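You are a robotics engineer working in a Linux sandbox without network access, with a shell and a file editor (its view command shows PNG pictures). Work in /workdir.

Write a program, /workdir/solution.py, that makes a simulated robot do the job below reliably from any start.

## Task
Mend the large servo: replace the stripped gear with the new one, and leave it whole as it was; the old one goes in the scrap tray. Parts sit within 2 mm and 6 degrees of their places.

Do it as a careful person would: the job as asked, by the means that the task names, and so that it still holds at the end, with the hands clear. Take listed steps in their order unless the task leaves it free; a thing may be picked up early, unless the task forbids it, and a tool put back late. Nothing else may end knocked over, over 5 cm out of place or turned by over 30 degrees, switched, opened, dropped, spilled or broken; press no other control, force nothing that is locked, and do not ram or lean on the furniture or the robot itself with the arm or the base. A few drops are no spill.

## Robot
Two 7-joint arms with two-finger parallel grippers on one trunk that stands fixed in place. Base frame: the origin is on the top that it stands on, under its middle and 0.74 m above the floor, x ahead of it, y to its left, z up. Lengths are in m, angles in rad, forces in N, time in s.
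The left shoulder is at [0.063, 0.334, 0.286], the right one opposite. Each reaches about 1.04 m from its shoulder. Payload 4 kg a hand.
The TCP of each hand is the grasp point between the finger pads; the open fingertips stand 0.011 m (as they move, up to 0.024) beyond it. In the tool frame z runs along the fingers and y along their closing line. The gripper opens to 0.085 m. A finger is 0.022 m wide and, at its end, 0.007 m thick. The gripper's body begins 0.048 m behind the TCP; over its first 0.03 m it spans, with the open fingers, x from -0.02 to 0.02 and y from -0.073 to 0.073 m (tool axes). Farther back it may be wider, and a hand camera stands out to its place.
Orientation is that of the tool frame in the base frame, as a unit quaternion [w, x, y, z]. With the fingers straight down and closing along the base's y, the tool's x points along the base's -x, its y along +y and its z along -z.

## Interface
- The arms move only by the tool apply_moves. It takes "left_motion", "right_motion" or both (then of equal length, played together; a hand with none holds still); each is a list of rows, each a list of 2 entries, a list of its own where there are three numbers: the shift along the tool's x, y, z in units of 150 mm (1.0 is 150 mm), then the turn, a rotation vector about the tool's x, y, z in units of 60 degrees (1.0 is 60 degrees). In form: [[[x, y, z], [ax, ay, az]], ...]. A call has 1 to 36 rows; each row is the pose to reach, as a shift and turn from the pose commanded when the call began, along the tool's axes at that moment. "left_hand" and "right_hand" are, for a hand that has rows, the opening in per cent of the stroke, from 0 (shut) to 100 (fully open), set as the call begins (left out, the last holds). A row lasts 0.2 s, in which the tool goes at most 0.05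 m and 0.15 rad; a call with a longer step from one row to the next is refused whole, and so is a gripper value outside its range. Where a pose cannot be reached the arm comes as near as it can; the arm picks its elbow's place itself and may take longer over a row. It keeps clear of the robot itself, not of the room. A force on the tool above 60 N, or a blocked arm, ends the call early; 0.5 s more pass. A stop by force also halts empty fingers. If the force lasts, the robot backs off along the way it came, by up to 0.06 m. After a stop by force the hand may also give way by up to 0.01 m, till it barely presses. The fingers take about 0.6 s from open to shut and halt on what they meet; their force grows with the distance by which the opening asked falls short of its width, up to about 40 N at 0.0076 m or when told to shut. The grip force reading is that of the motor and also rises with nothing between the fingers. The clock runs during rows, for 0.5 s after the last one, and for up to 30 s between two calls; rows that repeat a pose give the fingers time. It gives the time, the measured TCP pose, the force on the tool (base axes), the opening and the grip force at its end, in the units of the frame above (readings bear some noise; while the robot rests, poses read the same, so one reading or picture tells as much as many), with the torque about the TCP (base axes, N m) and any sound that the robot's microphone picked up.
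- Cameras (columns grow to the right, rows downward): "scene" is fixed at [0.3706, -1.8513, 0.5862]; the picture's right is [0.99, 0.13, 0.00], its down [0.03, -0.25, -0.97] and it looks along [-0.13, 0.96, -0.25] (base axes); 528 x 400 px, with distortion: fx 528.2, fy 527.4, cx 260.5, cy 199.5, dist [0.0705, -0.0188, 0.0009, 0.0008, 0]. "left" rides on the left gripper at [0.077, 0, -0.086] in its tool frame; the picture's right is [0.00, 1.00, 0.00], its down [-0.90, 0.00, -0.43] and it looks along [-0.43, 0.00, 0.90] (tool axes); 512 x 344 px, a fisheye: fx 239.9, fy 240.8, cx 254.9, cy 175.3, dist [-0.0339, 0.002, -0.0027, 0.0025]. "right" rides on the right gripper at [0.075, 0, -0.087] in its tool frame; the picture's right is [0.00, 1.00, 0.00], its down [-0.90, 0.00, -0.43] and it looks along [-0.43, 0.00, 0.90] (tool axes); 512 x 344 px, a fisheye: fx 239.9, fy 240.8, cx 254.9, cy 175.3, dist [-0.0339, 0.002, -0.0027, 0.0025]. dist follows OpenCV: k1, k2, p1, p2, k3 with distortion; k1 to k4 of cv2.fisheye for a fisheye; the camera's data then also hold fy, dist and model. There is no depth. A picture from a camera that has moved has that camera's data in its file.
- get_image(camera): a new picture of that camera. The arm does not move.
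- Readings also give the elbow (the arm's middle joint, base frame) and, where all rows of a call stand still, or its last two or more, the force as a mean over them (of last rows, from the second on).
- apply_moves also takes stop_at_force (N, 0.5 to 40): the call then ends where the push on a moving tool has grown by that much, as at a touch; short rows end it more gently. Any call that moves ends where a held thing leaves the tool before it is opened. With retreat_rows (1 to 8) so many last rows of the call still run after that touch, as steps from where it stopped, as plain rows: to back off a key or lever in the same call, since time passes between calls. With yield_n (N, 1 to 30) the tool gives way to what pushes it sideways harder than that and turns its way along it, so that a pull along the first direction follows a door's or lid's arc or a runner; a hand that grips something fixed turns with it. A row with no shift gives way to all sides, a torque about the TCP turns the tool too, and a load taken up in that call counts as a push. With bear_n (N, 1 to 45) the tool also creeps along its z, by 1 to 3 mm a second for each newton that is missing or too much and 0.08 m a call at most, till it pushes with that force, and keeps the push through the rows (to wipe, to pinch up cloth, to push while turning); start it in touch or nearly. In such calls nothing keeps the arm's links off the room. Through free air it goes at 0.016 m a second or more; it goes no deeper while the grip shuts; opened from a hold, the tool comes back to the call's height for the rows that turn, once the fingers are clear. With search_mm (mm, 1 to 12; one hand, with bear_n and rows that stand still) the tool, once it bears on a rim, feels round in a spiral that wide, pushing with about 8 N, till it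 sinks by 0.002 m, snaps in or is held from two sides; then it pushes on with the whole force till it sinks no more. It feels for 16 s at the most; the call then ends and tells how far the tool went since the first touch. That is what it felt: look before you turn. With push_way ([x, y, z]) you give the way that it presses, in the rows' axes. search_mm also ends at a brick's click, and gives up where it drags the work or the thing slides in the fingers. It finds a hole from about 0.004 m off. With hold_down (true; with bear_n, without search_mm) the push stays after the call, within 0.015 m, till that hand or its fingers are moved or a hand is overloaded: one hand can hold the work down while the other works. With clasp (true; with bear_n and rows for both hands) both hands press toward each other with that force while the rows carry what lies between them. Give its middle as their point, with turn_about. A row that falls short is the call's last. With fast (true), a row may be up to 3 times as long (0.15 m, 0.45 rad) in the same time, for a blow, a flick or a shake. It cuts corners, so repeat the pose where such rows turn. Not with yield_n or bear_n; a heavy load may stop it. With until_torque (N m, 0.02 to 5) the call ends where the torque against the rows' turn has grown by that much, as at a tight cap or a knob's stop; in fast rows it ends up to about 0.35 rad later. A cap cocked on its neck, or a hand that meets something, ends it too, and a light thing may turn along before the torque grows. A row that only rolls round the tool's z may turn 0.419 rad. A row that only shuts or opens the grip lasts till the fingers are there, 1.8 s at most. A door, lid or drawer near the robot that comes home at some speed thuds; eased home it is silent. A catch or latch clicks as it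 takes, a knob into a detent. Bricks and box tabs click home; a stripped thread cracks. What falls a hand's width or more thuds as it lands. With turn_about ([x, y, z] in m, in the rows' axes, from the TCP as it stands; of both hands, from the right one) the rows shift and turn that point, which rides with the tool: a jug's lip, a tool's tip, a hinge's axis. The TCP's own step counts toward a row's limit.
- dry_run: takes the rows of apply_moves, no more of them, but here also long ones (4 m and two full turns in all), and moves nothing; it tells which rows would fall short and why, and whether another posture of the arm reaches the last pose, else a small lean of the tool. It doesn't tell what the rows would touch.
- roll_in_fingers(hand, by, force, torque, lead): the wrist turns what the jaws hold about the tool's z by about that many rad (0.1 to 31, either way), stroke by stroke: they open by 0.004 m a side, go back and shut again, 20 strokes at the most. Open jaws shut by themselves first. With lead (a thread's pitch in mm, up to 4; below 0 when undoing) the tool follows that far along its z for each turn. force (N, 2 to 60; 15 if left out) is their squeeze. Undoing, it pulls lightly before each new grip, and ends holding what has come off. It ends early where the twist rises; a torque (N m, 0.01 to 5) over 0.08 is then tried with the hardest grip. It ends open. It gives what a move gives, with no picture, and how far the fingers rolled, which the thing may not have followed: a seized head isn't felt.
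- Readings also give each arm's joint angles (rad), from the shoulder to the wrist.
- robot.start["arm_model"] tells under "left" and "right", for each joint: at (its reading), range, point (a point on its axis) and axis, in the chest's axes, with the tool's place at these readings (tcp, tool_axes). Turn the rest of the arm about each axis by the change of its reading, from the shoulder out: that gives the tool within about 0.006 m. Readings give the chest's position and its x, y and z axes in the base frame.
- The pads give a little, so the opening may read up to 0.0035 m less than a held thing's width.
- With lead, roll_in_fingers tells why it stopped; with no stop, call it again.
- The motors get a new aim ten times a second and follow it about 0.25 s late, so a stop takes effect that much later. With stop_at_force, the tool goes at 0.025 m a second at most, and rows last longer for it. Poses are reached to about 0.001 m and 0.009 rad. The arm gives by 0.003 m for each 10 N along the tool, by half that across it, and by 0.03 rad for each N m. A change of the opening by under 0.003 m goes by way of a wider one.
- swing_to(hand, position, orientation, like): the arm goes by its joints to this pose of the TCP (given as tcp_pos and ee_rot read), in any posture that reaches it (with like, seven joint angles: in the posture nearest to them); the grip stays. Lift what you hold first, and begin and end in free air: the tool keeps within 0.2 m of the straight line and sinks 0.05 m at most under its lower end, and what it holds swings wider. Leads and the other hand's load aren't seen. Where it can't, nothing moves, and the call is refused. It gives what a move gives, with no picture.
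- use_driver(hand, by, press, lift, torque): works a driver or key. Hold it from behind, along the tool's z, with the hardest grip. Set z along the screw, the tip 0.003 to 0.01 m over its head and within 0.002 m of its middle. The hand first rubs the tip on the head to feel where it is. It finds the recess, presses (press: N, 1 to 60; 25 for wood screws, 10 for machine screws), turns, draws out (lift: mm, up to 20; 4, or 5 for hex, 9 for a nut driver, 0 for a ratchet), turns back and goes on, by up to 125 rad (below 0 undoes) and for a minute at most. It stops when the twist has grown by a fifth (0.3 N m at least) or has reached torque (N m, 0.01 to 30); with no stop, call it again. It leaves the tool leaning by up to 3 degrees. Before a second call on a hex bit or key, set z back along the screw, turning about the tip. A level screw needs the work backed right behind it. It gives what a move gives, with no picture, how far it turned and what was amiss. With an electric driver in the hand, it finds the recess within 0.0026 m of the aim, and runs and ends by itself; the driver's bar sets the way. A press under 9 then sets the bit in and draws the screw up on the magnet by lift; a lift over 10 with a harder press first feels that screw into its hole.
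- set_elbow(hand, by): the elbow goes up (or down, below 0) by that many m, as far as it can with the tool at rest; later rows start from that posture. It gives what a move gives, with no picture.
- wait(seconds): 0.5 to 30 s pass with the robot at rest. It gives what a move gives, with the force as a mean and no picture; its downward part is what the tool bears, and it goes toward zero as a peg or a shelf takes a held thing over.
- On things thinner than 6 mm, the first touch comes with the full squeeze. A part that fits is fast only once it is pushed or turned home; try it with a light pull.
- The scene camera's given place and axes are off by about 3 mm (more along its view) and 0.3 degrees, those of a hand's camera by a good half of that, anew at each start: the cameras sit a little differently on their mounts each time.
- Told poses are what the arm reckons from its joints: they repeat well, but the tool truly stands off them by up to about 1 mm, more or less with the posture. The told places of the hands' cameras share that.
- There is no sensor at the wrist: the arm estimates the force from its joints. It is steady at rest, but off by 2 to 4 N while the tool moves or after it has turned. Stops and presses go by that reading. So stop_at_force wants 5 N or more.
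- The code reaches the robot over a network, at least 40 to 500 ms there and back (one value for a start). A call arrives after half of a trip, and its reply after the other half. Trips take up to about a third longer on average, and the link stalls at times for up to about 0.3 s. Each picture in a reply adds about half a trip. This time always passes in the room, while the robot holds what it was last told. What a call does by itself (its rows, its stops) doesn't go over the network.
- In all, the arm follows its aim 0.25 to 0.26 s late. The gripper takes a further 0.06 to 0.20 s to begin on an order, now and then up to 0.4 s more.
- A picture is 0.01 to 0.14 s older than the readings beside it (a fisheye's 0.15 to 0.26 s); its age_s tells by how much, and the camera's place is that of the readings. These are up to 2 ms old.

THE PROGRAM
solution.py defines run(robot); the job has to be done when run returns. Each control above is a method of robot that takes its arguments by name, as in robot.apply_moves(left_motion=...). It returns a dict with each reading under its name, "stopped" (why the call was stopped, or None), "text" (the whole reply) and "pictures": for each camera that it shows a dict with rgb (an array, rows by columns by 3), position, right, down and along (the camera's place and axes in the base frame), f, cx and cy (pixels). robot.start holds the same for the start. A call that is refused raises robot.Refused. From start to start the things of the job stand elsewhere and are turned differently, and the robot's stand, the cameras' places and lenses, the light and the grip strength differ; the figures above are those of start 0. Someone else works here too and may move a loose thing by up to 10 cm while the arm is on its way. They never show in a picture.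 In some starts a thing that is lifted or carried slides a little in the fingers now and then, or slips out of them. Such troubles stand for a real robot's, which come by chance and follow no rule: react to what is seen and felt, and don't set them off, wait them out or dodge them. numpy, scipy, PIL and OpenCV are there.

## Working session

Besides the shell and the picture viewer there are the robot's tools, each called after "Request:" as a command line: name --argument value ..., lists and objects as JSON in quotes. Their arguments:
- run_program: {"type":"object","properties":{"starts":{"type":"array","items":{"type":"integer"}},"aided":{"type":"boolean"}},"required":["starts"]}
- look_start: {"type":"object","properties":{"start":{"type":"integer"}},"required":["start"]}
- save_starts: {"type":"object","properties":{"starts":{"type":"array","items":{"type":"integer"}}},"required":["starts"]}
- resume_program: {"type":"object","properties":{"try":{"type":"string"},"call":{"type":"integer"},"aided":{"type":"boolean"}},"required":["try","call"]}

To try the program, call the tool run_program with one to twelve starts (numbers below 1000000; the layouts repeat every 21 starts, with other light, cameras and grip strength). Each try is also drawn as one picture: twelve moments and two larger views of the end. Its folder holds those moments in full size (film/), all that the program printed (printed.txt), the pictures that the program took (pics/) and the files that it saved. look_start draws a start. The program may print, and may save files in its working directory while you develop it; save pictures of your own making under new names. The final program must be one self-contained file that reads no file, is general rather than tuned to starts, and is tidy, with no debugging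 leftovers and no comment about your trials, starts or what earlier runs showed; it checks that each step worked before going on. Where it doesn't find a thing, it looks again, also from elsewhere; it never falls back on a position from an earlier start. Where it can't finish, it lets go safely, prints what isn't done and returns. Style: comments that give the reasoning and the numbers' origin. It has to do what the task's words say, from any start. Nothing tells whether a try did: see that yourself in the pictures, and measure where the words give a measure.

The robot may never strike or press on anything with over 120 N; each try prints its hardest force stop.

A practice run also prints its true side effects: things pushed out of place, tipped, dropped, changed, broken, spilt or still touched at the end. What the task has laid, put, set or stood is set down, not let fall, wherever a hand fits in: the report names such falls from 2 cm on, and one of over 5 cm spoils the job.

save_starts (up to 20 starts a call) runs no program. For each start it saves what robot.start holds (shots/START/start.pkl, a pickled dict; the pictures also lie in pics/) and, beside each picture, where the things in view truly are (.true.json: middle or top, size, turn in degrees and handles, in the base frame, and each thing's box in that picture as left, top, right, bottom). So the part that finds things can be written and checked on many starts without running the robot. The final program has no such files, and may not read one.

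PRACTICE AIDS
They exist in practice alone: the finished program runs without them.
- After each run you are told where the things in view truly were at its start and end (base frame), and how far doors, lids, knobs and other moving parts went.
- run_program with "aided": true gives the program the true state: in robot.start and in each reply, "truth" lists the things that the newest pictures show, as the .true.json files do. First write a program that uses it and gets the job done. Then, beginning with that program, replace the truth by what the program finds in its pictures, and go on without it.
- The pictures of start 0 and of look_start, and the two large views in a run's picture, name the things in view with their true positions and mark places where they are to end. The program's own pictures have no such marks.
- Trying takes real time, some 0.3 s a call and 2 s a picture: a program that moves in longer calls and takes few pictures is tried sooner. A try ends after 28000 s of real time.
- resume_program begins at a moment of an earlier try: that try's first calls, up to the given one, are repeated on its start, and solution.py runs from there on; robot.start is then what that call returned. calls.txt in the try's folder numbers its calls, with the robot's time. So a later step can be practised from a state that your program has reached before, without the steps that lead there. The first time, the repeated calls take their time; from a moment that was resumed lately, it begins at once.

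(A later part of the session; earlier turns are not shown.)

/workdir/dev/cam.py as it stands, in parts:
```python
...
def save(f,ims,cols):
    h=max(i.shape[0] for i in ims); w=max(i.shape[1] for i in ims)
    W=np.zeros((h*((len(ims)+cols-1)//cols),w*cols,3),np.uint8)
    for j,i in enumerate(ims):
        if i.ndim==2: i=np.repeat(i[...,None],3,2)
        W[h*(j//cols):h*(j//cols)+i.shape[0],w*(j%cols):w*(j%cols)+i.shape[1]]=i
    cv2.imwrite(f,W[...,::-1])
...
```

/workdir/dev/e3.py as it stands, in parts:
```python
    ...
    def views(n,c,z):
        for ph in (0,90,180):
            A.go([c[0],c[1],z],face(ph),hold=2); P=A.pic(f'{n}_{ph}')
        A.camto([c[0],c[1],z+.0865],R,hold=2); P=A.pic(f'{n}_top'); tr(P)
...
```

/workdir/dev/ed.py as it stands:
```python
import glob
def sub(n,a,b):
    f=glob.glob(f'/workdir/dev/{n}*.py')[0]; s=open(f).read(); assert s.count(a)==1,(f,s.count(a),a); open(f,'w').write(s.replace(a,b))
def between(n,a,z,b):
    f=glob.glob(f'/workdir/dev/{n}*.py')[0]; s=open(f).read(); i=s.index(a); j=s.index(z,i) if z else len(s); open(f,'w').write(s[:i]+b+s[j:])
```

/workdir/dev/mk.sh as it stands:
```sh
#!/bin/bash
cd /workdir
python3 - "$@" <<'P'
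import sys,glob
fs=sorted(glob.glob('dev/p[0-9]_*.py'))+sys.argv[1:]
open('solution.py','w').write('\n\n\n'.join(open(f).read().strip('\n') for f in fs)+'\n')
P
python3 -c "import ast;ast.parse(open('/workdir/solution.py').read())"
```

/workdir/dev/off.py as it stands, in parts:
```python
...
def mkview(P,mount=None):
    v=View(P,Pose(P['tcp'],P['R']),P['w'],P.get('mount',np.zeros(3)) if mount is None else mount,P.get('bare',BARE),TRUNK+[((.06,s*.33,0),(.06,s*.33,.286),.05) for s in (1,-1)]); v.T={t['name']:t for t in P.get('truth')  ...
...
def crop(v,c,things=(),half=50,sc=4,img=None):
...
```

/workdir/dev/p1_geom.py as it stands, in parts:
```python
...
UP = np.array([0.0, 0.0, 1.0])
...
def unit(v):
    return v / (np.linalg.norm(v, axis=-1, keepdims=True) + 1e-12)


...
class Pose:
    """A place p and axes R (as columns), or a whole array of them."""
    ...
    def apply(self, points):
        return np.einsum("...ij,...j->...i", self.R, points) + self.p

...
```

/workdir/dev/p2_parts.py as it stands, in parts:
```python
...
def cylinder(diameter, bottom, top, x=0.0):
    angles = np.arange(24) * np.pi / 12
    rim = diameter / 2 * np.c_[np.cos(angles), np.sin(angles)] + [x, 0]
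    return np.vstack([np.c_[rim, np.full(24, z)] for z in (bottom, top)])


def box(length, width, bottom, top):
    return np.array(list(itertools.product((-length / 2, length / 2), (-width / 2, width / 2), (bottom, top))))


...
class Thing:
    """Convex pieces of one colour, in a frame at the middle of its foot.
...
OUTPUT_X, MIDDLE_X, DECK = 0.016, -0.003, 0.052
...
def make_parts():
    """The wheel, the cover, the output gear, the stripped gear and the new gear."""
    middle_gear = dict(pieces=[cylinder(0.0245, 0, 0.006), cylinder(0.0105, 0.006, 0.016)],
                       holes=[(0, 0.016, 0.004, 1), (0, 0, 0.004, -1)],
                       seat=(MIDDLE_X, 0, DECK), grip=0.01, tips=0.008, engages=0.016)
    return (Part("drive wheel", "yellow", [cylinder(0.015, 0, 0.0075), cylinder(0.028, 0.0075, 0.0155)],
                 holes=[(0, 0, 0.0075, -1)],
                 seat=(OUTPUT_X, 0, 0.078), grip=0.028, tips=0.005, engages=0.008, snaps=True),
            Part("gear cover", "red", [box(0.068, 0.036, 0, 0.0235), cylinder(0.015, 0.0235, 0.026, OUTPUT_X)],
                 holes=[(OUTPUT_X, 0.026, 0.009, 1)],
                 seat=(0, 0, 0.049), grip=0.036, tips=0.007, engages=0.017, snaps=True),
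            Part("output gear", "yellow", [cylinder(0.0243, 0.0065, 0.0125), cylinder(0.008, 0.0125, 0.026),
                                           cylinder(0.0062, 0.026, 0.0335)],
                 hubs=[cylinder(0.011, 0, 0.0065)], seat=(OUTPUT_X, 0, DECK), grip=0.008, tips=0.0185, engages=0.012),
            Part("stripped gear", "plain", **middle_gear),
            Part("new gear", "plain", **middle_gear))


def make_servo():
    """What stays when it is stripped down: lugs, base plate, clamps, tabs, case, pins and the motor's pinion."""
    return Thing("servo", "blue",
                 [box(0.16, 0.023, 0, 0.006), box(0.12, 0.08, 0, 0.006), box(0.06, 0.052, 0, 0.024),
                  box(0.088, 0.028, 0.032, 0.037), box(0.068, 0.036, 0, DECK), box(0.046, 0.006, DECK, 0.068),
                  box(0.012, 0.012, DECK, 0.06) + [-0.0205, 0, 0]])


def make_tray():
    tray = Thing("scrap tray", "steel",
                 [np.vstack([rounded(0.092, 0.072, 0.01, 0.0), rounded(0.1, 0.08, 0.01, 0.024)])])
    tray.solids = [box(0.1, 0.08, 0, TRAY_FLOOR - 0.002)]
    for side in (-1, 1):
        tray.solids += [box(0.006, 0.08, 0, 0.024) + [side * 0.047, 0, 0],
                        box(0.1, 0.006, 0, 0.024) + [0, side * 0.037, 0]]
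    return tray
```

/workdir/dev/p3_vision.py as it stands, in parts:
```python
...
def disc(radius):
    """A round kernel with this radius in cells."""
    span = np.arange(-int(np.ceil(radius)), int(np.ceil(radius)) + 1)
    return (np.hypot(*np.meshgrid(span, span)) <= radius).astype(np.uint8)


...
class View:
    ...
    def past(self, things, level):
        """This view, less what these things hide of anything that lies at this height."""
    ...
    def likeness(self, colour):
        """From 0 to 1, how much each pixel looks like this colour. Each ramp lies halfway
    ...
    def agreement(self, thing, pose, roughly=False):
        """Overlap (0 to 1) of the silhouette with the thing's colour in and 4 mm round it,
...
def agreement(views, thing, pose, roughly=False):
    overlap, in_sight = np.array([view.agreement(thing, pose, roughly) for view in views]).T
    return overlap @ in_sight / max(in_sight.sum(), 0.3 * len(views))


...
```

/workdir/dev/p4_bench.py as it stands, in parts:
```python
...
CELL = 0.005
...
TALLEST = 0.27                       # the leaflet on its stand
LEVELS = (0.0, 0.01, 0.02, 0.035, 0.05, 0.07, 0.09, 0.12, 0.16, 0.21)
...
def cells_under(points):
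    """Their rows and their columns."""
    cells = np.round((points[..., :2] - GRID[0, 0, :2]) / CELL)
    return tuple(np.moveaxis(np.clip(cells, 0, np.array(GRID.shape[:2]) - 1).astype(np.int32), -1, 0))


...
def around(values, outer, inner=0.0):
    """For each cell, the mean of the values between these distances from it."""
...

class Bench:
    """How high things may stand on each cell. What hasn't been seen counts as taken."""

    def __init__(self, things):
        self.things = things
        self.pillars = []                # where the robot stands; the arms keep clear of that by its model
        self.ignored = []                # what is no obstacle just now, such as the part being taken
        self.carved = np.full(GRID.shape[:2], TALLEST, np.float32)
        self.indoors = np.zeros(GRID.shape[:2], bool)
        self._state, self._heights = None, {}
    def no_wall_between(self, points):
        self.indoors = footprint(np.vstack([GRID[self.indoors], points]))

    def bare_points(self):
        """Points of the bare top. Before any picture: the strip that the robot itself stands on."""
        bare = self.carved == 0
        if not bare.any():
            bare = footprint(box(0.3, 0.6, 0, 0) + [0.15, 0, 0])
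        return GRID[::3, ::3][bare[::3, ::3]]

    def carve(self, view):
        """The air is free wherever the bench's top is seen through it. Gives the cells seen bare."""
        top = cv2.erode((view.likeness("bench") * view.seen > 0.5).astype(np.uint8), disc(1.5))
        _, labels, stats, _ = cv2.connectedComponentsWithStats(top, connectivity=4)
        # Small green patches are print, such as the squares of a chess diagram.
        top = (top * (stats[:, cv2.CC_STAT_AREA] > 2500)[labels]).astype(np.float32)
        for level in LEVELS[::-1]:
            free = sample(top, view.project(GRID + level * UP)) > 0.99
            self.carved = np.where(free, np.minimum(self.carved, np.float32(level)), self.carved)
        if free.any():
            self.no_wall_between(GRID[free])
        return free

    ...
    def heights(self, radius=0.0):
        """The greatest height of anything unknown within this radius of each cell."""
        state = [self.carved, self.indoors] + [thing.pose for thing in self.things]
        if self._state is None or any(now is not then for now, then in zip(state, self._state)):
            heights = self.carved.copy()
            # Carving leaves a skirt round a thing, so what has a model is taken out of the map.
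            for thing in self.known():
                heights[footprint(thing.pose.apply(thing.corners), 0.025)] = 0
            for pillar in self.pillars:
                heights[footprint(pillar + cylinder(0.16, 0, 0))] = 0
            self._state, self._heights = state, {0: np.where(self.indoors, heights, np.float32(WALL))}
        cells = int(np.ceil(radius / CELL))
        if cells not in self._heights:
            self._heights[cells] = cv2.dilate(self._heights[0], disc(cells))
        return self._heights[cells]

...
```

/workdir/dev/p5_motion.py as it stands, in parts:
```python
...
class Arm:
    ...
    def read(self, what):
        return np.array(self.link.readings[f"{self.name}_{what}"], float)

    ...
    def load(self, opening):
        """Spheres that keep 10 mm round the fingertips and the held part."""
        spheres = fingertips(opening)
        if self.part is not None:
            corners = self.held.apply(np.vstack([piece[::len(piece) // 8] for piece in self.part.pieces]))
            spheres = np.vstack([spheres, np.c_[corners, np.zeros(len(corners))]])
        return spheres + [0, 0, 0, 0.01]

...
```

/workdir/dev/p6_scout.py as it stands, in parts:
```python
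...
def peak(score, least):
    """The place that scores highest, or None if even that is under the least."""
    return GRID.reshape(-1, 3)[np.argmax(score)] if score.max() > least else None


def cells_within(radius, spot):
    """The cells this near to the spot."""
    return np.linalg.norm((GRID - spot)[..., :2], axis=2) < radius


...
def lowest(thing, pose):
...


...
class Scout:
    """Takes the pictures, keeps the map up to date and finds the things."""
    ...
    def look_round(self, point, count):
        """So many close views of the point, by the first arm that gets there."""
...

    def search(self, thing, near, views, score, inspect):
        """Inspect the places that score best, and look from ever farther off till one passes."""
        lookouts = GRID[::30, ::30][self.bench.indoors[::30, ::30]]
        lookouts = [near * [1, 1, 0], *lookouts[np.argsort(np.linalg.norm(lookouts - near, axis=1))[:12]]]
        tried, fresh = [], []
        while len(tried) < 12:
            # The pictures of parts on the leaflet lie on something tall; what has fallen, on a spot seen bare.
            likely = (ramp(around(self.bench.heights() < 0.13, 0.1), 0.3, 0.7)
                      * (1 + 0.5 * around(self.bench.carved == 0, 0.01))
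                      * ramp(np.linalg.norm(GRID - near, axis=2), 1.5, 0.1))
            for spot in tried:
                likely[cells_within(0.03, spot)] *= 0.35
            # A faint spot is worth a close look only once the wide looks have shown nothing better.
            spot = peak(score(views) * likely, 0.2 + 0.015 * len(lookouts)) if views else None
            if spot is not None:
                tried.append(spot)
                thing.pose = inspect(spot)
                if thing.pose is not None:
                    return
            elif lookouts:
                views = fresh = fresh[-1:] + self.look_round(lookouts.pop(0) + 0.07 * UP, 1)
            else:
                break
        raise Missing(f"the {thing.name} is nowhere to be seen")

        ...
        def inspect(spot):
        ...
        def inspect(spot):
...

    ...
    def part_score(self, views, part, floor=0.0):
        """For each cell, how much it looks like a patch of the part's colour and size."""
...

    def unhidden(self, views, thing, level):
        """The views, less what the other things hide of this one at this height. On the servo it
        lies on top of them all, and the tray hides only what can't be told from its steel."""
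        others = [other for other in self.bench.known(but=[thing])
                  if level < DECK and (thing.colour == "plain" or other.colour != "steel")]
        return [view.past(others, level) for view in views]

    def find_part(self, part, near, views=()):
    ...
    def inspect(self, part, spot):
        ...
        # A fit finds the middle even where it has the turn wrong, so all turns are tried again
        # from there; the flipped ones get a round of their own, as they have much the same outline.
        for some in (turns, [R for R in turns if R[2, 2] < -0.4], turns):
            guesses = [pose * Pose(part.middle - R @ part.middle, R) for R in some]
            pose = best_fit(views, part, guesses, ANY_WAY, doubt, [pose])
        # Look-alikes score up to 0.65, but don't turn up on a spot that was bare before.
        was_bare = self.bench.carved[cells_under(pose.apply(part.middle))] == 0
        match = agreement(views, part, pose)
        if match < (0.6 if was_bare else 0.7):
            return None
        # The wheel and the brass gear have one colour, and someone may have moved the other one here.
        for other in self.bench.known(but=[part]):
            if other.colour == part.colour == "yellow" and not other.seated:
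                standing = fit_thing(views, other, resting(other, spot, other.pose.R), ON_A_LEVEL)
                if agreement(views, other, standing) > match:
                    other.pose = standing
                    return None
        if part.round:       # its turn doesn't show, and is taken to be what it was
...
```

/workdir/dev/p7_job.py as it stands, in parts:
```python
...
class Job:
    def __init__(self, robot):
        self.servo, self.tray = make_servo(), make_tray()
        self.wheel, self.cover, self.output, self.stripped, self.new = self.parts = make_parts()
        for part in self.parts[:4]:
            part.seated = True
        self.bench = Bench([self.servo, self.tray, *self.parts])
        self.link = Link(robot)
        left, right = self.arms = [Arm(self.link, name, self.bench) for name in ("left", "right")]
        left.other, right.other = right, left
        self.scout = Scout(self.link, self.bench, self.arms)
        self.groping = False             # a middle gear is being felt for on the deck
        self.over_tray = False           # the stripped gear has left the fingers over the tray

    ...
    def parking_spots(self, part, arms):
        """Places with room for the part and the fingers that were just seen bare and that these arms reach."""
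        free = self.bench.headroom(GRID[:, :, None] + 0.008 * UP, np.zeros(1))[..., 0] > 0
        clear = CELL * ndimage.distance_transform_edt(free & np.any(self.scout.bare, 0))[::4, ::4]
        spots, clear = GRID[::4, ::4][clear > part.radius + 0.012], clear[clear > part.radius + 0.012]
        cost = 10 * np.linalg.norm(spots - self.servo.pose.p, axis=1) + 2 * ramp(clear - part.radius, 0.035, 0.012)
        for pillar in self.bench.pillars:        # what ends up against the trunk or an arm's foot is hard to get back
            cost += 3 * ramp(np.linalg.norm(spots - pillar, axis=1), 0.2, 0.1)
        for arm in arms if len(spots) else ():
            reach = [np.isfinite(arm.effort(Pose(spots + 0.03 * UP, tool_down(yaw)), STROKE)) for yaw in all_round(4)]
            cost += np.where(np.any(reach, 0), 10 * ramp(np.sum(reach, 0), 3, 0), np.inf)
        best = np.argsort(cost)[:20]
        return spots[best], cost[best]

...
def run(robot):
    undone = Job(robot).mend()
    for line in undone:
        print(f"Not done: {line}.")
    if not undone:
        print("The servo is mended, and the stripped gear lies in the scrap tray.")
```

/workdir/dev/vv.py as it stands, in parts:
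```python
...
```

```bash
cd /workdir && python3 dev/mapchk.py runs/040_start7009; python3 dev/vv.py 040_start6999 70:74,89:92 "new gear" 45 2; cp /tmp/v.png /tmp/v1.png; python3 - <<'E'
exec(open('/workdir/dev/off.py').read())
V=load('/workdir/runs/040_start7009/views.pkl'); c=np.array([.127,-.024,.016])
k=[i for i in range(34,len(V)) if np.linalg.norm(V[i]['position']-c)<.3 and unit(c-V[i]['position'])@V[i]['along']>.75]; print(k)
E
```

```text
{'name': 'position card', 'centre': [0.416, -0.435, 0.124], 'size': [0.4, 0.183, 0.248], 'yaw': -90.0, 'tilt': 0, 'foot_top_z': [0.0, 0.248]}
{'name': 'leaflet', 'centre': [0.426, 0.036, 0.133], 'size': [0.42, 0.193, 0.265], 'yaw': -74.0, 'tilt': 0, 'foot_top_z': [0.0, 0.265]}
[34, 40, 44, 54, 61, 70, 71, 75, 76, 79, 80, 81, 82, 83, 86, 88, 89, 90, 91, 92, 93, 94, 95, 96, 97, 98, 100, 102, 103, 105, 106, 107, 108, 109, 113, 115, 116, 117, 121, 122]
```

View /workdir/dev/chk_map.png

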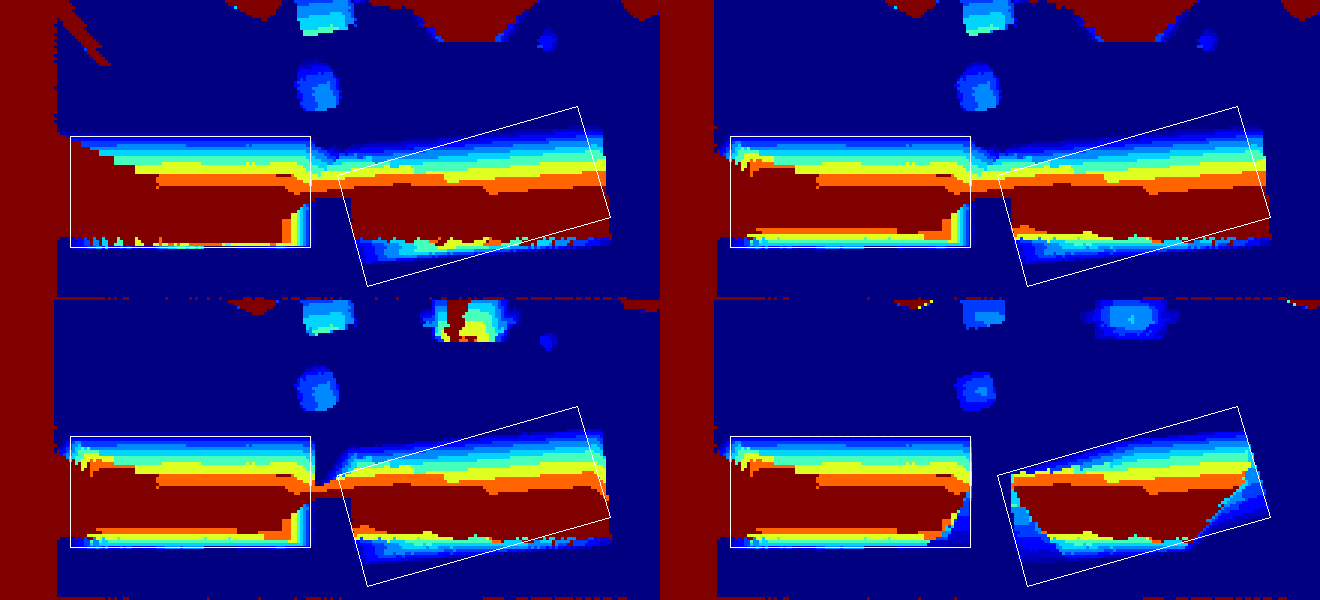

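View /tmp/v1.png

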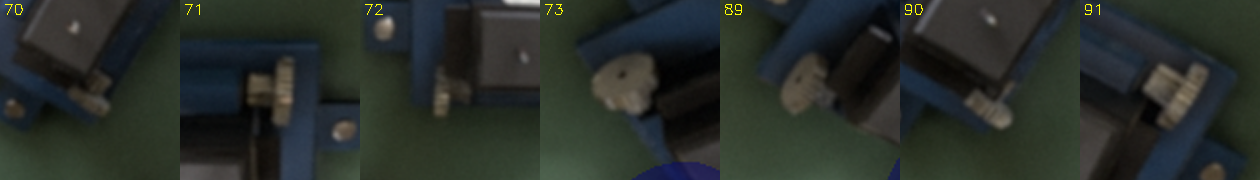

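```bash
cd /workdir
cat > dev/plate.py <<'E'
exec(open('/workdir/dev/off.py').read())
def scene(V,i):
    parts=make_parts(); things=[make_servo(),make_tray(),*parts]
    for t in things:
        if t.name in V[i]['poses']: t.pose=Pose(*V[i]['poses'][t.name])
    return things
if __name__=='__main__':
  rows=[]
  for run,idx,c in(('040_start6999',[71,72,73,89,90,91],(.097,-.19,.02)),('040_start7009',[34,70,71,75,79,80],(.127,-.024,.016))):
    V=load(f'/workdir/runs/{run}/views.pkl'); a=[];b=[]
    for i in idx:
        v=mkview(V[i]).past([t for t in scene(V,i) if t.pose is not None],.003); v0=mkview(V[i]); v0.picture=dict(v0.picture,rgb=np.clip(v0.picture['rgb']*1.7,0,255).astype(np.uint8))
        a.append(crop(v0,c,half=35,sc=3)); b.append(crop(v,c,half=35,sc=3,img=v.likeness('plain')))
    rows+=a+b
  save('/tmp/v.png',rows,6)
E
python3 dev/plate.py
```

```text
(no output)
```

View /tmp/v.png

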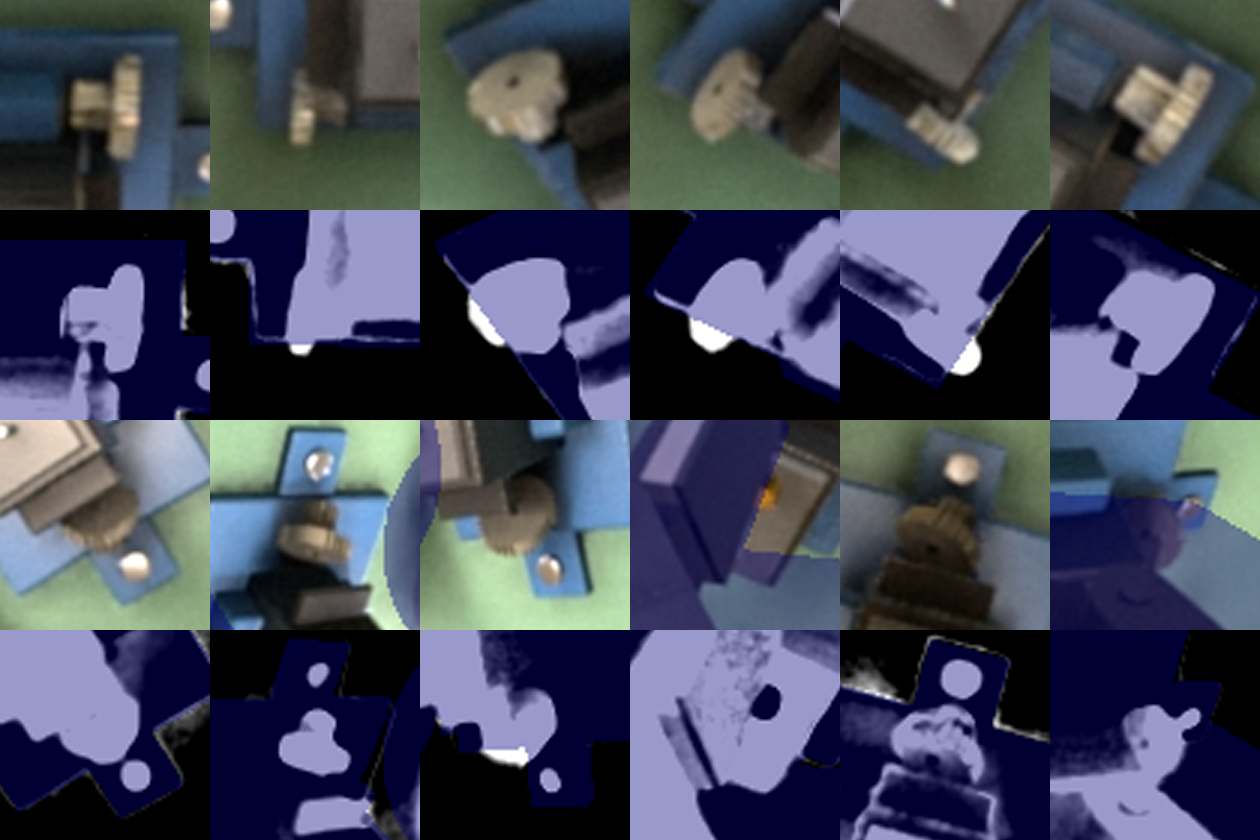

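```bash
cd /workdir && cat > /tmp/e.py <<'E'
exec(open('dev/ed.py').read())
between('p2','def make_servo():','def make_tray','''def make_servo():
    """What stays when it is stripped down: lugs, base plate, clamps, tabs, case, pins, pinion and screws."""
    return Thing("servo", "blue",
                 [box(0.16, 0.023, 0, 0.006), box(0.12, 0.08, 0, 0.006), box(0.06, 0.052, 0, 0.024),
                  box(0.088, 0.028, 0.032, 0.037), box(0.068, 0.036, 0, DECK), box(0.046, 0.006, DECK, 0.068),
                  cylinder(0.012, DECK, 0.06, -0.0205), *(cylinder(0.01, 0.006, 0.009, x) for x in (-0.07, 0.07))])


''')
sub('p6','''        return [view.past(others, level) for view in views]
''','''        return [view.past(others, max(level, 0.007)) for view in views]      # it may lie on the base plate
''')
sub('p6','''        lookouts = [near * [1, 1, 0], *lookouts[np.argsort(np.linalg.norm(lookouts - near, axis=1))[:12]]]
''','''        lookouts = lookouts[np.argsort(np.linalg.norm(lookouts - near, axis=1))[:12]]
        # Each with its count of views. If a first glance doesn't show it, it most likely lies behind something there.
        lookouts = [(near * [1, 1, 0], 1), (near * [1, 1, 0], 3)] + [(lookout, 1) for lookout in lookouts]
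''')
sub('p6','''                views = fresh = fresh[-1:] + self.look_round(lookouts.pop(0) + 0.07 * UP, 1)
''','''                lookout, count = lookouts.pop(0)
                views = fresh = fresh + self.look_round(lookout + 0.07 * UP, count)
''')
sub('p6','''        if match < (0.6 if was_bare else 0.7):
''','''        if match < (0.6 if was_bare else 0.7) or not -0.015 < lowest(part, pose) - floor < 0.045:     # nor does it float
''')
E
python3 /tmp/e.py; cat > dev/plate2.py <<'E'
__name__='x'; exec(open('/workdir/dev/plate.py').read())
def scout(V,upto,at):
    things=scene(V,at); B=Bench(things); B.pillars=[0*UP,np.array([.06,.33,0]),np.array([.06,-.33,0])]
    for P in V[:upto:2]: P['bare']=B.bare_points(); B.carve(mkview(P))
    for P in V: P['bare']=B.bare_points()
    S=Scout.__new__(Scout); S.bench=B; S.views=[]; S.bare=[]; return S,{t.name:t for t in things}
def replay(S,V,idx):
    vs=[mkview(V[i]) for i in idx]; S.bare=[S.bench.carve(v) for v in vs]; S.look_round=lambda p,c: vs; return vs
if len(sys.argv)<2:
  for run,name,at,sets,c in(('040_start6999','new gear',70,[[70],[71,72,73],[89,90,91]],(.097,-.19,.02)),('040_start7009','stripped gear',34,[[34],[34,70,71],[70,71,79],[34,40,44]],(.127,-.024,.016))):
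    V=load(f'/workdir/runs/{run}/views.pkl'); S,T=scout(V,at,at); part=T[name]; c=np.array(c)
    for idx in sets:
        vs=replay(S,V,idx); sc=S.part_score(vs,part); p=S.inspect(part,c*[1,1,0])
        print(run,idx,'score there %.2f max %.2f'%(sc[cells_within(.02,c)].max(),sc.max()),peak(sc,0),p and (p.apply([0,0,.008])*1e3,np.degrees(p.tilt),agreement(S.unhidden(vs,part,.003),part,p)))
E
python3 dev/plate2.py
```

```text
040_start6999 [70] score there 0.87 max 0.87 [ 0.09 -0.18  0.  ] None
040_start6999 [71, 72, 73] score there 0.80 max 0.80 [ 0.1  -0.19  0.  ] (array([  96.75, -190.42,   19.03]), np.float64(89.05897230550679), np.float64(0.8322725130890708))
040_start6999 [89, 90, 91] score there 0.93 max 0.93 [ 0.1  -0.19  0.  ] (array([ 100.54, -191.43,   21.23]), np.float64(21.058261850040193), np.float64(0.7730808589009911))
040_start7009 [34] score there 0.88 max 0.88 [ 0.13 -0.02  0.  ] None
040_start7009 [34, 70, 71] score there 0.84 max 0.84 [ 0.12 -0.02  0.  ] (array([126.58, -23.01,  17.31]), np.float64(121.09516731525969), np.float64(0.8848572166081153))
040_start7009 [70, 71, 79] score there 0.74 max 0.74 [ 0.12 -0.01  0.  ] (array([127.29, -23.72,  17.68]), np.float64(122.21431031644397), np.float64(0.7911172081175879))
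040_start7009 [34, 40, 44] score there 0.76 max 0.83 [-0.11  0.02  0.  ] (array([127.24, -24.91,  19.  ]), np.float64(110.02391777049742), np.float64(0.8317140980680966))
```

```bash
cd /workdir; cat > /tmp/e.py <<'E'
exec(open('dev/ed.py').read())
sub('p4','''class Bench:
''','''def square_off_boards(heights, indoors):
    """From the side the bench shows under a leaning board such as the leaflet, and that carves off
    its upper corners. So whatever is long, narrow and tall counts as a whole rectangle and 3 cm more."""
    tall = cv2.morphologyEx(((heights > LEVELS[-1] + 0.01) & indoors).astype(np.uint8), cv2.MORPH_OPEN, disc(4))
    for outline in cv2.findContours(tall, cv2.RETR_EXTERNAL, cv2.CHAIN_APPROX_SIMPLE)[0]:
        middle, size, angle = cv2.minAreaRect(outline)
        if CELL * max(size) > 0.25 and CELL * min(size) < 0.15:
            corners = cv2.boxPoints((middle, np.add(size, 0.06 / CELL).tolist(), angle))
            cv2.fillConvexPoly(heights, corners.round().astype(np.int32), TALLEST)


class Bench:
''')
sub('p4','''            self._state, self._heights = state''','''            square_off_boards(heights, self.indoors)
            self._state, self._heights = state''')
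E
python3 /tmp/e.py; cat > dev/mapchk2.py <<'E'
exec(open('/workdir/dev/off.py').read())
ims=[]; seen=set()
for f in sorted(glob.glob('/workdir/runs/0[14]*/views.pkl'),reverse=True)+sorted(glob.glob('/workdir/runs/008*/views.pkl')):
    n=int(f.split('start')[1].split('/')[0])%21
    if n in seen: continue
    V=load(f)[:60]
    if len(V)<6: continue
    seen.add(n); B=Bench([]); B.pillars=[0*UP,np.array([.06,.33,0]),np.array([.06,-.33,0])]
    for q in B.pillars[1:]: B.no_wall_between(q+cylinder(.28,0,0)); B.no_wall_between(q+[.36,0,0]+cylinder(.24,0,0))
    T={}
    for P in V[::-1]: T.update({t['name']:t for t in P.get('truth') or []})
    ms=[]
    for i,P in enumerate(V):
        P['bare']=B.bare_points(); B.carve(mkview(P))
        if i in(5,len(V)-1):
            h=B.heights(); g=(np.clip(h/TALLEST,0,1.2)*170).astype(np.uint8); im=np.dstack([g,g,g]); im[(h>B.carved)&B.indoors]=(255,0,0)
            for k in('gear cover','scrap tray','new gear'):
                if k in T: r,c=cells_under(np.array(T[k]['centre'])); cv2.circle(im,(int(c),int(r)),3,(0,255,0),-1)
            ms.append(im[:170,45:365].copy())
    im=np.hstack([ms[0],ms[-1]]); cv2.putText(im,str(n),(3,14),0,.5,(255,255,0),1); ims.append((n,cv2.resize(im,None,fx=.68,fy=.68,interpolation=cv2.INTER_AREA)))
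ims=[im for n,im in sorted(ims,key=lambda e:e[0])]; ims+=[0*ims[0]]*(-len(ims)%3); save('/tmp/v.png',ims,3)
E
python3 dev/mapchk2.py
```

```text
(no output)
```

View /tmp/v.png

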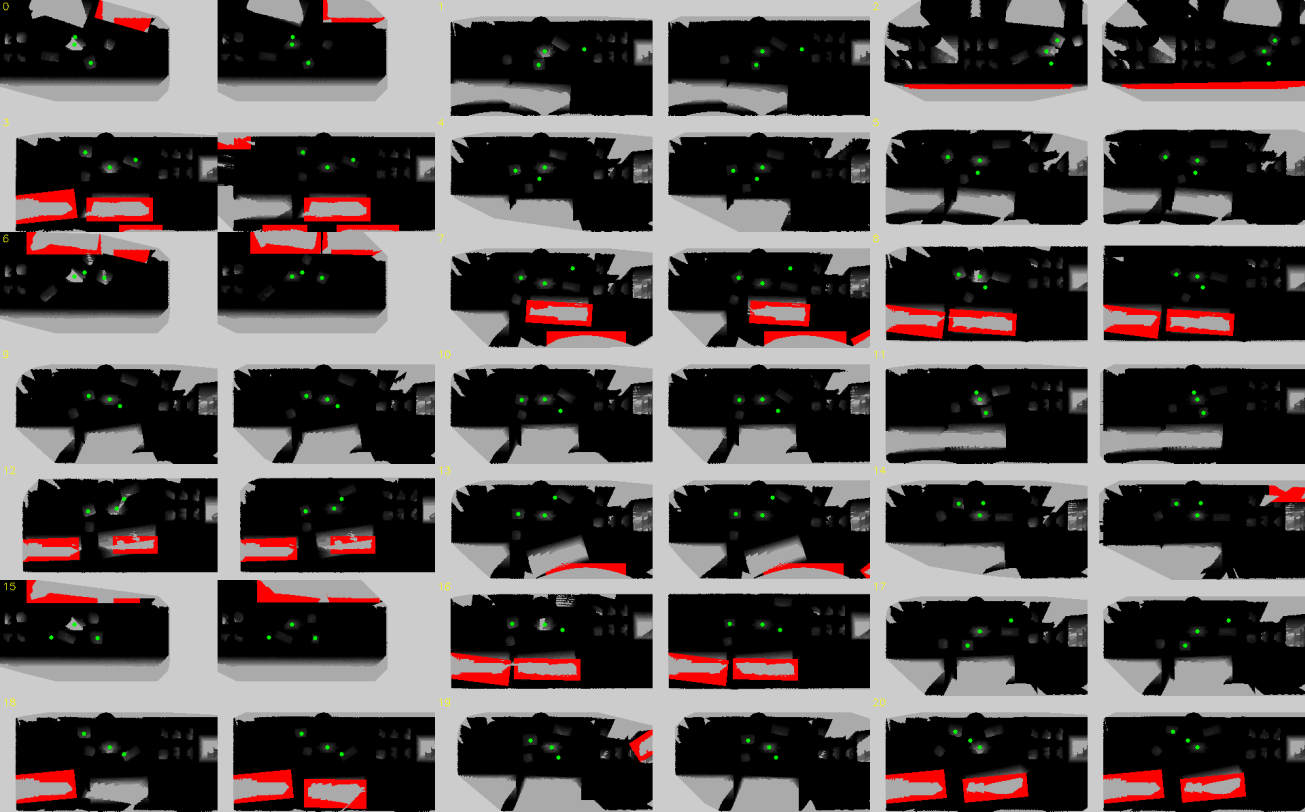

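```bash
cd /workdir && cat > /tmp/e.py <<'E'
exec(open('dev/ed.py').read())
between('p4','def square_off_boards','class Bench:','''def large_patches(mask, least):
    """1 on those patches of the mask that have more than so many cells."""
    _, labels, stats, _ = cv2.connectedComponentsWithStats(mask, connectivity=4)
    return (mask * (stats[:, cv2.CC_STAT_AREA] > least)[labels]).astype(np.float32)


''')
sub('p4','''            square_off_boards(heights, self.indoors)
''','''            # The bench shows from the side under a leaning board such as the leaflet, and that carves
            # off the board's upper corners. So what is broad and tall is taken to be 4 cm broader.
            cores = cv2.erode(((heights > 0.2) & self.indoors).astype(np.uint8), disc(0.015 / CELL))
            heights = np.maximum(heights, TALLEST * cv2.dilate(large_patches(cores, 400), disc(0.055 / CELL)))
''')
between('p4','        _, labels, stats, _ = cv2.connectedComponentsWithStats(top','        for level in LEVELS','''        top = large_patches(top, 2500)   # small green ones are print, such as the squares of a chess diagram
''')
sub('p6','''        lookouts = lookouts[np.argsort(np.linalg.norm(lookouts - near, axis=1))[:12]]
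''','''        behind = self.bench.heights()[cells_under(np.linspace(near, lookouts, 20))].max(0) > 0.2    # something tall
        lookouts = lookouts[np.argsort(np.linalg.norm(lookouts - near, axis=1) + behind)[:12]]
''')
sub('p7','''        for pillar in self.bench.pillars:        # what ends up against the trunk or an arm's foot is hard to get back
''','''        # What ends up over the bench's edge, or against the trunk or an arm's foot, is hard to get back.
        cost += 10 * around(self.bench.heights() > 0, 0.12)[cells_under(spots)]
        for pillar in self.bench.pillars:
''')
E
python3 /tmp/e.py; python3 dev/mapchk2.py
```

```text
(no output)
```

View /tmp/v.png

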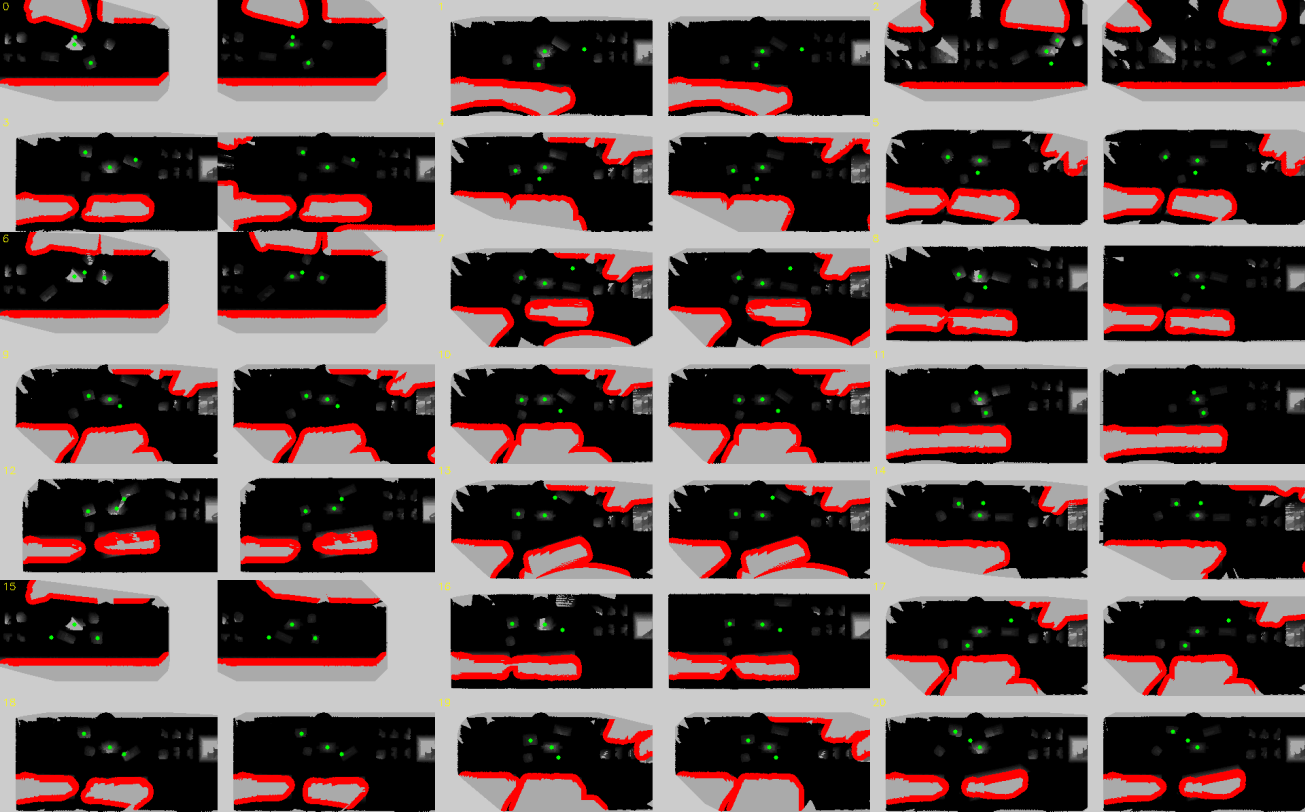

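```bash
cd /workdir && bash dev/mk.sh && awk 'length>120' solution.py; wc -l solution.py; python3 -m pyflakes solution.py 2>&1 | head; nproc
```

```text
        if match < (0.6 if was_bare else 0.7) or not -0.015 < lowest(part, pose) - floor < 0.045:     # nor does it float
1847 solution.py
python3.13: No module named pyflakes
2
```

```bash
cd /workdir && cat dev/p1_geom.py dev/p2_parts.py
```

```text
"""Mend the large servo: put the new gear in place of the stripped one.

The order is the leaflet's: the drive wheel, the gear cover and the output gear come off and are
set on the bench, the stripped gear goes into the scrap tray, the new gear goes on its pin, and
the rest goes back in reverse.

Things are found by fitting their silhouettes to the hand cameras' pictures. The same pictures
give a map of the free air, and the arms move only within that. Parts are set down and seated by
touch, and are known to be fast by the sound of their snap. A step that fails a check is begun
again from a new look, which is also how a part is got back that has slipped or been moved.

Lengths are in m, angles in rad, and places in the base frame unless something else is said.
"""
import contextlib
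import copy
import itertools
from collections import namedtuple

import cv2
import numpy as np
from scipy import ndimage
from scipy.spatial.transform import Rotation

# ======================================================================
# Geometry
# ======================================================================

UP = np.array([0.0, 0.0, 1.0])
FINGERS_DOWN = np.diag([1.0, -1.0, -1.0])


def unit(v):
    return v / (np.linalg.norm(v, axis=-1, keepdims=True) + 1e-12)


def wrap(angle, period=2 * np.pi):
    return (angle + period / 2) % period - period / 2


def turn(rotvec):
    return Rotation.from_rotvec(rotvec).as_matrix()


def turn_of(matrix):
    return Rotation.from_matrix(matrix).as_rotvec()


def turn_z(angle):
    return turn(np.multiply.outer(angle, UP))


def turn_y(angle):
    return turn(np.multiply.outer(angle, [0.0, 1.0, 0.0]))


def tip_over(axis):
    """The shortest turn (a rotation vector) that takes the vertical to this axis."""
    return unit(np.cross(UP, axis)) * np.arccos(np.clip(axis[2], -1, 1))


def tool_down(yaw, lean=0.0):
    """Tool axes with the fingers down and the camera on the side that yaw names.

    A lean above 0 turns the tool about its closing line so that the camera rises.
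    """
    return turn_z(yaw) @ FINGERS_DOWN @ turn_y(lean)


def combinations(*choices):
    """All combinations of the choices, as one array for each."""
    return [np.array(column) for column in zip(*itertools.product(*choices))]


def all_round(count):
    return np.arange(count) * 2 * np.pi / count


def distance_to_segment(points, a, b):
    a, b = np.asarray(a, float), np.asarray(b, float)
    along = np.clip((points - a) @ (b - a) / ((b - a) @ (b - a)), 0, 1)
    return np.linalg.norm(points - a - along[..., None] * (b - a), axis=-1)


class Pose:
    """A place p and axes R (as columns), or a whole array of them."""

    def __init__(self, p, R=np.eye(3)):
        shape = np.broadcast_shapes(np.shape(p)[:-1], np.shape(R)[:-2])
        self.p = np.broadcast_to(p, shape + (3,)).astype(float)
        self.R = np.broadcast_to(R, shape + (3, 3)).astype(float)

    def __getitem__(self, index):
        return Pose(self.p[index], self.R[index])

    def __mul__(self, other):
        return Pose(self.apply(other.p), self.R @ other.R)

    def inverse(self):
        return Pose(-self.R.T @ self.p, self.R.T)

    def apply(self, points):
        return np.einsum("...ij,...j->...i", self.R, points) + self.p

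    def shifted(self, by):
        return Pose(self.p + by, self.R)

    def raised(self, by):
        return self.shifted(np.multiply.outer(by, UP))

    @property
    def axis(self):
        return self.R[..., 2]

    @property
    def tilt(self):
        return np.arccos(np.clip(self.R[..., 2, 2], -1, 1))

    @property
    def yaw(self):
        return np.arctan2(self.R[..., 1, 0], self.R[..., 0, 0])


def apart(a, b):
    """The distance between two poses, seen from above."""
    return np.linalg.norm((a.p - b.p)[..., :2], axis=-1)
# ======================================================================
# The things of the job (sizes measured in the hand cameras' pictures)
# ======================================================================

def cylinder(diameter, bottom, top, x=0.0):
    angles = np.arange(24) * np.pi / 12
    rim = diameter / 2 * np.c_[np.cos(angles), np.sin(angles)] + [x, 0]
    return np.vstack([np.c_[rim, np.full(24, z)] for z in (bottom, top)])


def box(length, width, bottom, top):
    return np.array(list(itertools.product((-length / 2, length / 2), (-width / 2, width / 2), (bottom, top))))


def rounded(length, width, radius, z):
    corners = box(length - 2 * radius, width - 2 * radius, 0, 0)[::2]
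    return np.vstack([corner + cylinder(2 * radius, z, z)[:24:2] for corner in corners])


class Thing:
    """Convex pieces of one colour, in a frame at the middle of its foot.

    hubs: pieces that can't be told by their colour.
    holes: those that show as dark dots, each as (x, z, diameter, +1 if it faces up or -1).
    """

    def __init__(self, name, colour, pieces, hubs=(), holes=()):
        self.name, self.colour, self.pieces, self.hubs, self._holes = name, colour, pieces, hubs, holes
        self.corners = np.vstack([*pieces, *hubs])
        self.solids = pieces             # what a hand has to keep out of
        self.radius = np.hypot(*self.corners[:, :2].T).max()
        self.half_width = self.corners[:, 1].max()
        self.round = self.radius < 1.05 * self.half_width
        widest = max(pieces, key=lambda piece: piece[:, 1].max())
        self.middle = widest[:, 2].mean() * UP
        self.pose = None                 # None while it is held, or it isn't known where it lies
        self.last_pose = None
        self.seated = False              # on the servo

    def lose(self):
        self.pose, self.last_pose, self.seated = None, self.pose, False

    @property
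    def holes(self):
        """On the servo a pin or the shaft fills them."""
        return () if self.seated else self._holes

    @property
    def place(self):
        return self.pose.apply(self.middle)


class Part(Thing):
    """A part of the servo.

    seat: its foot in the servo's frame.   grip: the width at which it is held upright.
    tips: the height on it that the fingertips stay above.
    engages: how far above its seat it meets the pin or shaft that guides it.
    snaps: it has to be pressed home.
    """

    def __init__(self, name, colour, pieces, seat, grip, tips, engages, snaps=False, **shape):
        super().__init__(name, colour, pieces, **shape)
        self.seat, self.grip, self.tips, self.engages = Pose(seat), grip, tips, engages
        self.snaps = snaps
        self.misses = 0                  # attempts to take it since it was last held


# The servo's frame lies on the bench under the cover's middle, with x toward the wheel.
OUTPUT_X, MIDDLE_X, DECK = 0.016, -0.003, 0.052
TRAY_FLOOR = 0.004


def make_parts():
    """The wheel, the cover, the output gear, the stripped gear and the new gear."""
    middle_gear = dict(pieces=[cylinder(0.0245, 0, 0.006), cylinder(0.0105, 0.006, 0.016)],
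                       holes=[(0, 0.016, 0.004, 1), (0, 0, 0.004, -1)],
                       seat=(MIDDLE_X, 0, DECK), grip=0.01, tips=0.008, engages=0.016)
    return (Part("drive wheel", "yellow", [cylinder(0.015, 0, 0.0075), cylinder(0.028, 0.0075, 0.0155)],
                 holes=[(0, 0, 0.0075, -1)],
                 seat=(OUTPUT_X, 0, 0.078), grip=0.028, tips=0.005, engages=0.008, snaps=True),
            Part("gear cover", "red", [box(0.068, 0.036, 0, 0.0235), cylinder(0.015, 0.0235, 0.026, OUTPUT_X)],
                 holes=[(OUTPUT_X, 0.026, 0.009, 1)],
                 seat=(0, 0, 0.049), grip=0.036, tips=0.007, engages=0.017, snaps=True),
            Part("output gear", "yellow", [cylinder(0.0243, 0.0065, 0.0125), cylinder(0.008, 0.0125, 0.026),
                                           cylinder(0.0062, 0.026, 0.0335)],
                 hubs=[cylinder(0.011, 0, 0.0065)], seat=(OUTPUT_X, 0, DECK), grip=0.008, tips=0.0185, engages=0.012),
            Part("stripped gear", "plain", **middle_gear),
            Part("new gear", "plain", **middle_gear))


def make_servo():
    """What stays when it is stripped down: lugs, base plate, clamps, tabs, case, pins, pinion and screws."""
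    return Thing("servo", "blue",
                 [box(0.16, 0.023, 0, 0.006), box(0.12, 0.08, 0, 0.006), box(0.06, 0.052, 0, 0.024),
                  box(0.088, 0.028, 0.032, 0.037), box(0.068, 0.036, 0, DECK), box(0.046, 0.006, DECK, 0.068),
                  cylinder(0.012, DECK, 0.06, -0.0205), *(cylinder(0.01, 0.006, 0.009, x) for x in (-0.07, 0.07))])


def make_tray():
    tray = Thing("scrap tray", "steel",
                 [np.vstack([rounded(0.092, 0.072, 0.01, 0.0), rounded(0.1, 0.08, 0.01, 0.024)])])
    tray.solids = [box(0.1, 0.08, 0, TRAY_FLOOR - 0.002)]
    for side in (-1, 1):
        tray.solids += [box(0.006, 0.08, 0, 0.024) + [side * 0.047, 0, 0],
                        box(0.1, 0.006, 0, 0.024) + [0, side * 0.037, 0]]
    return tray
```

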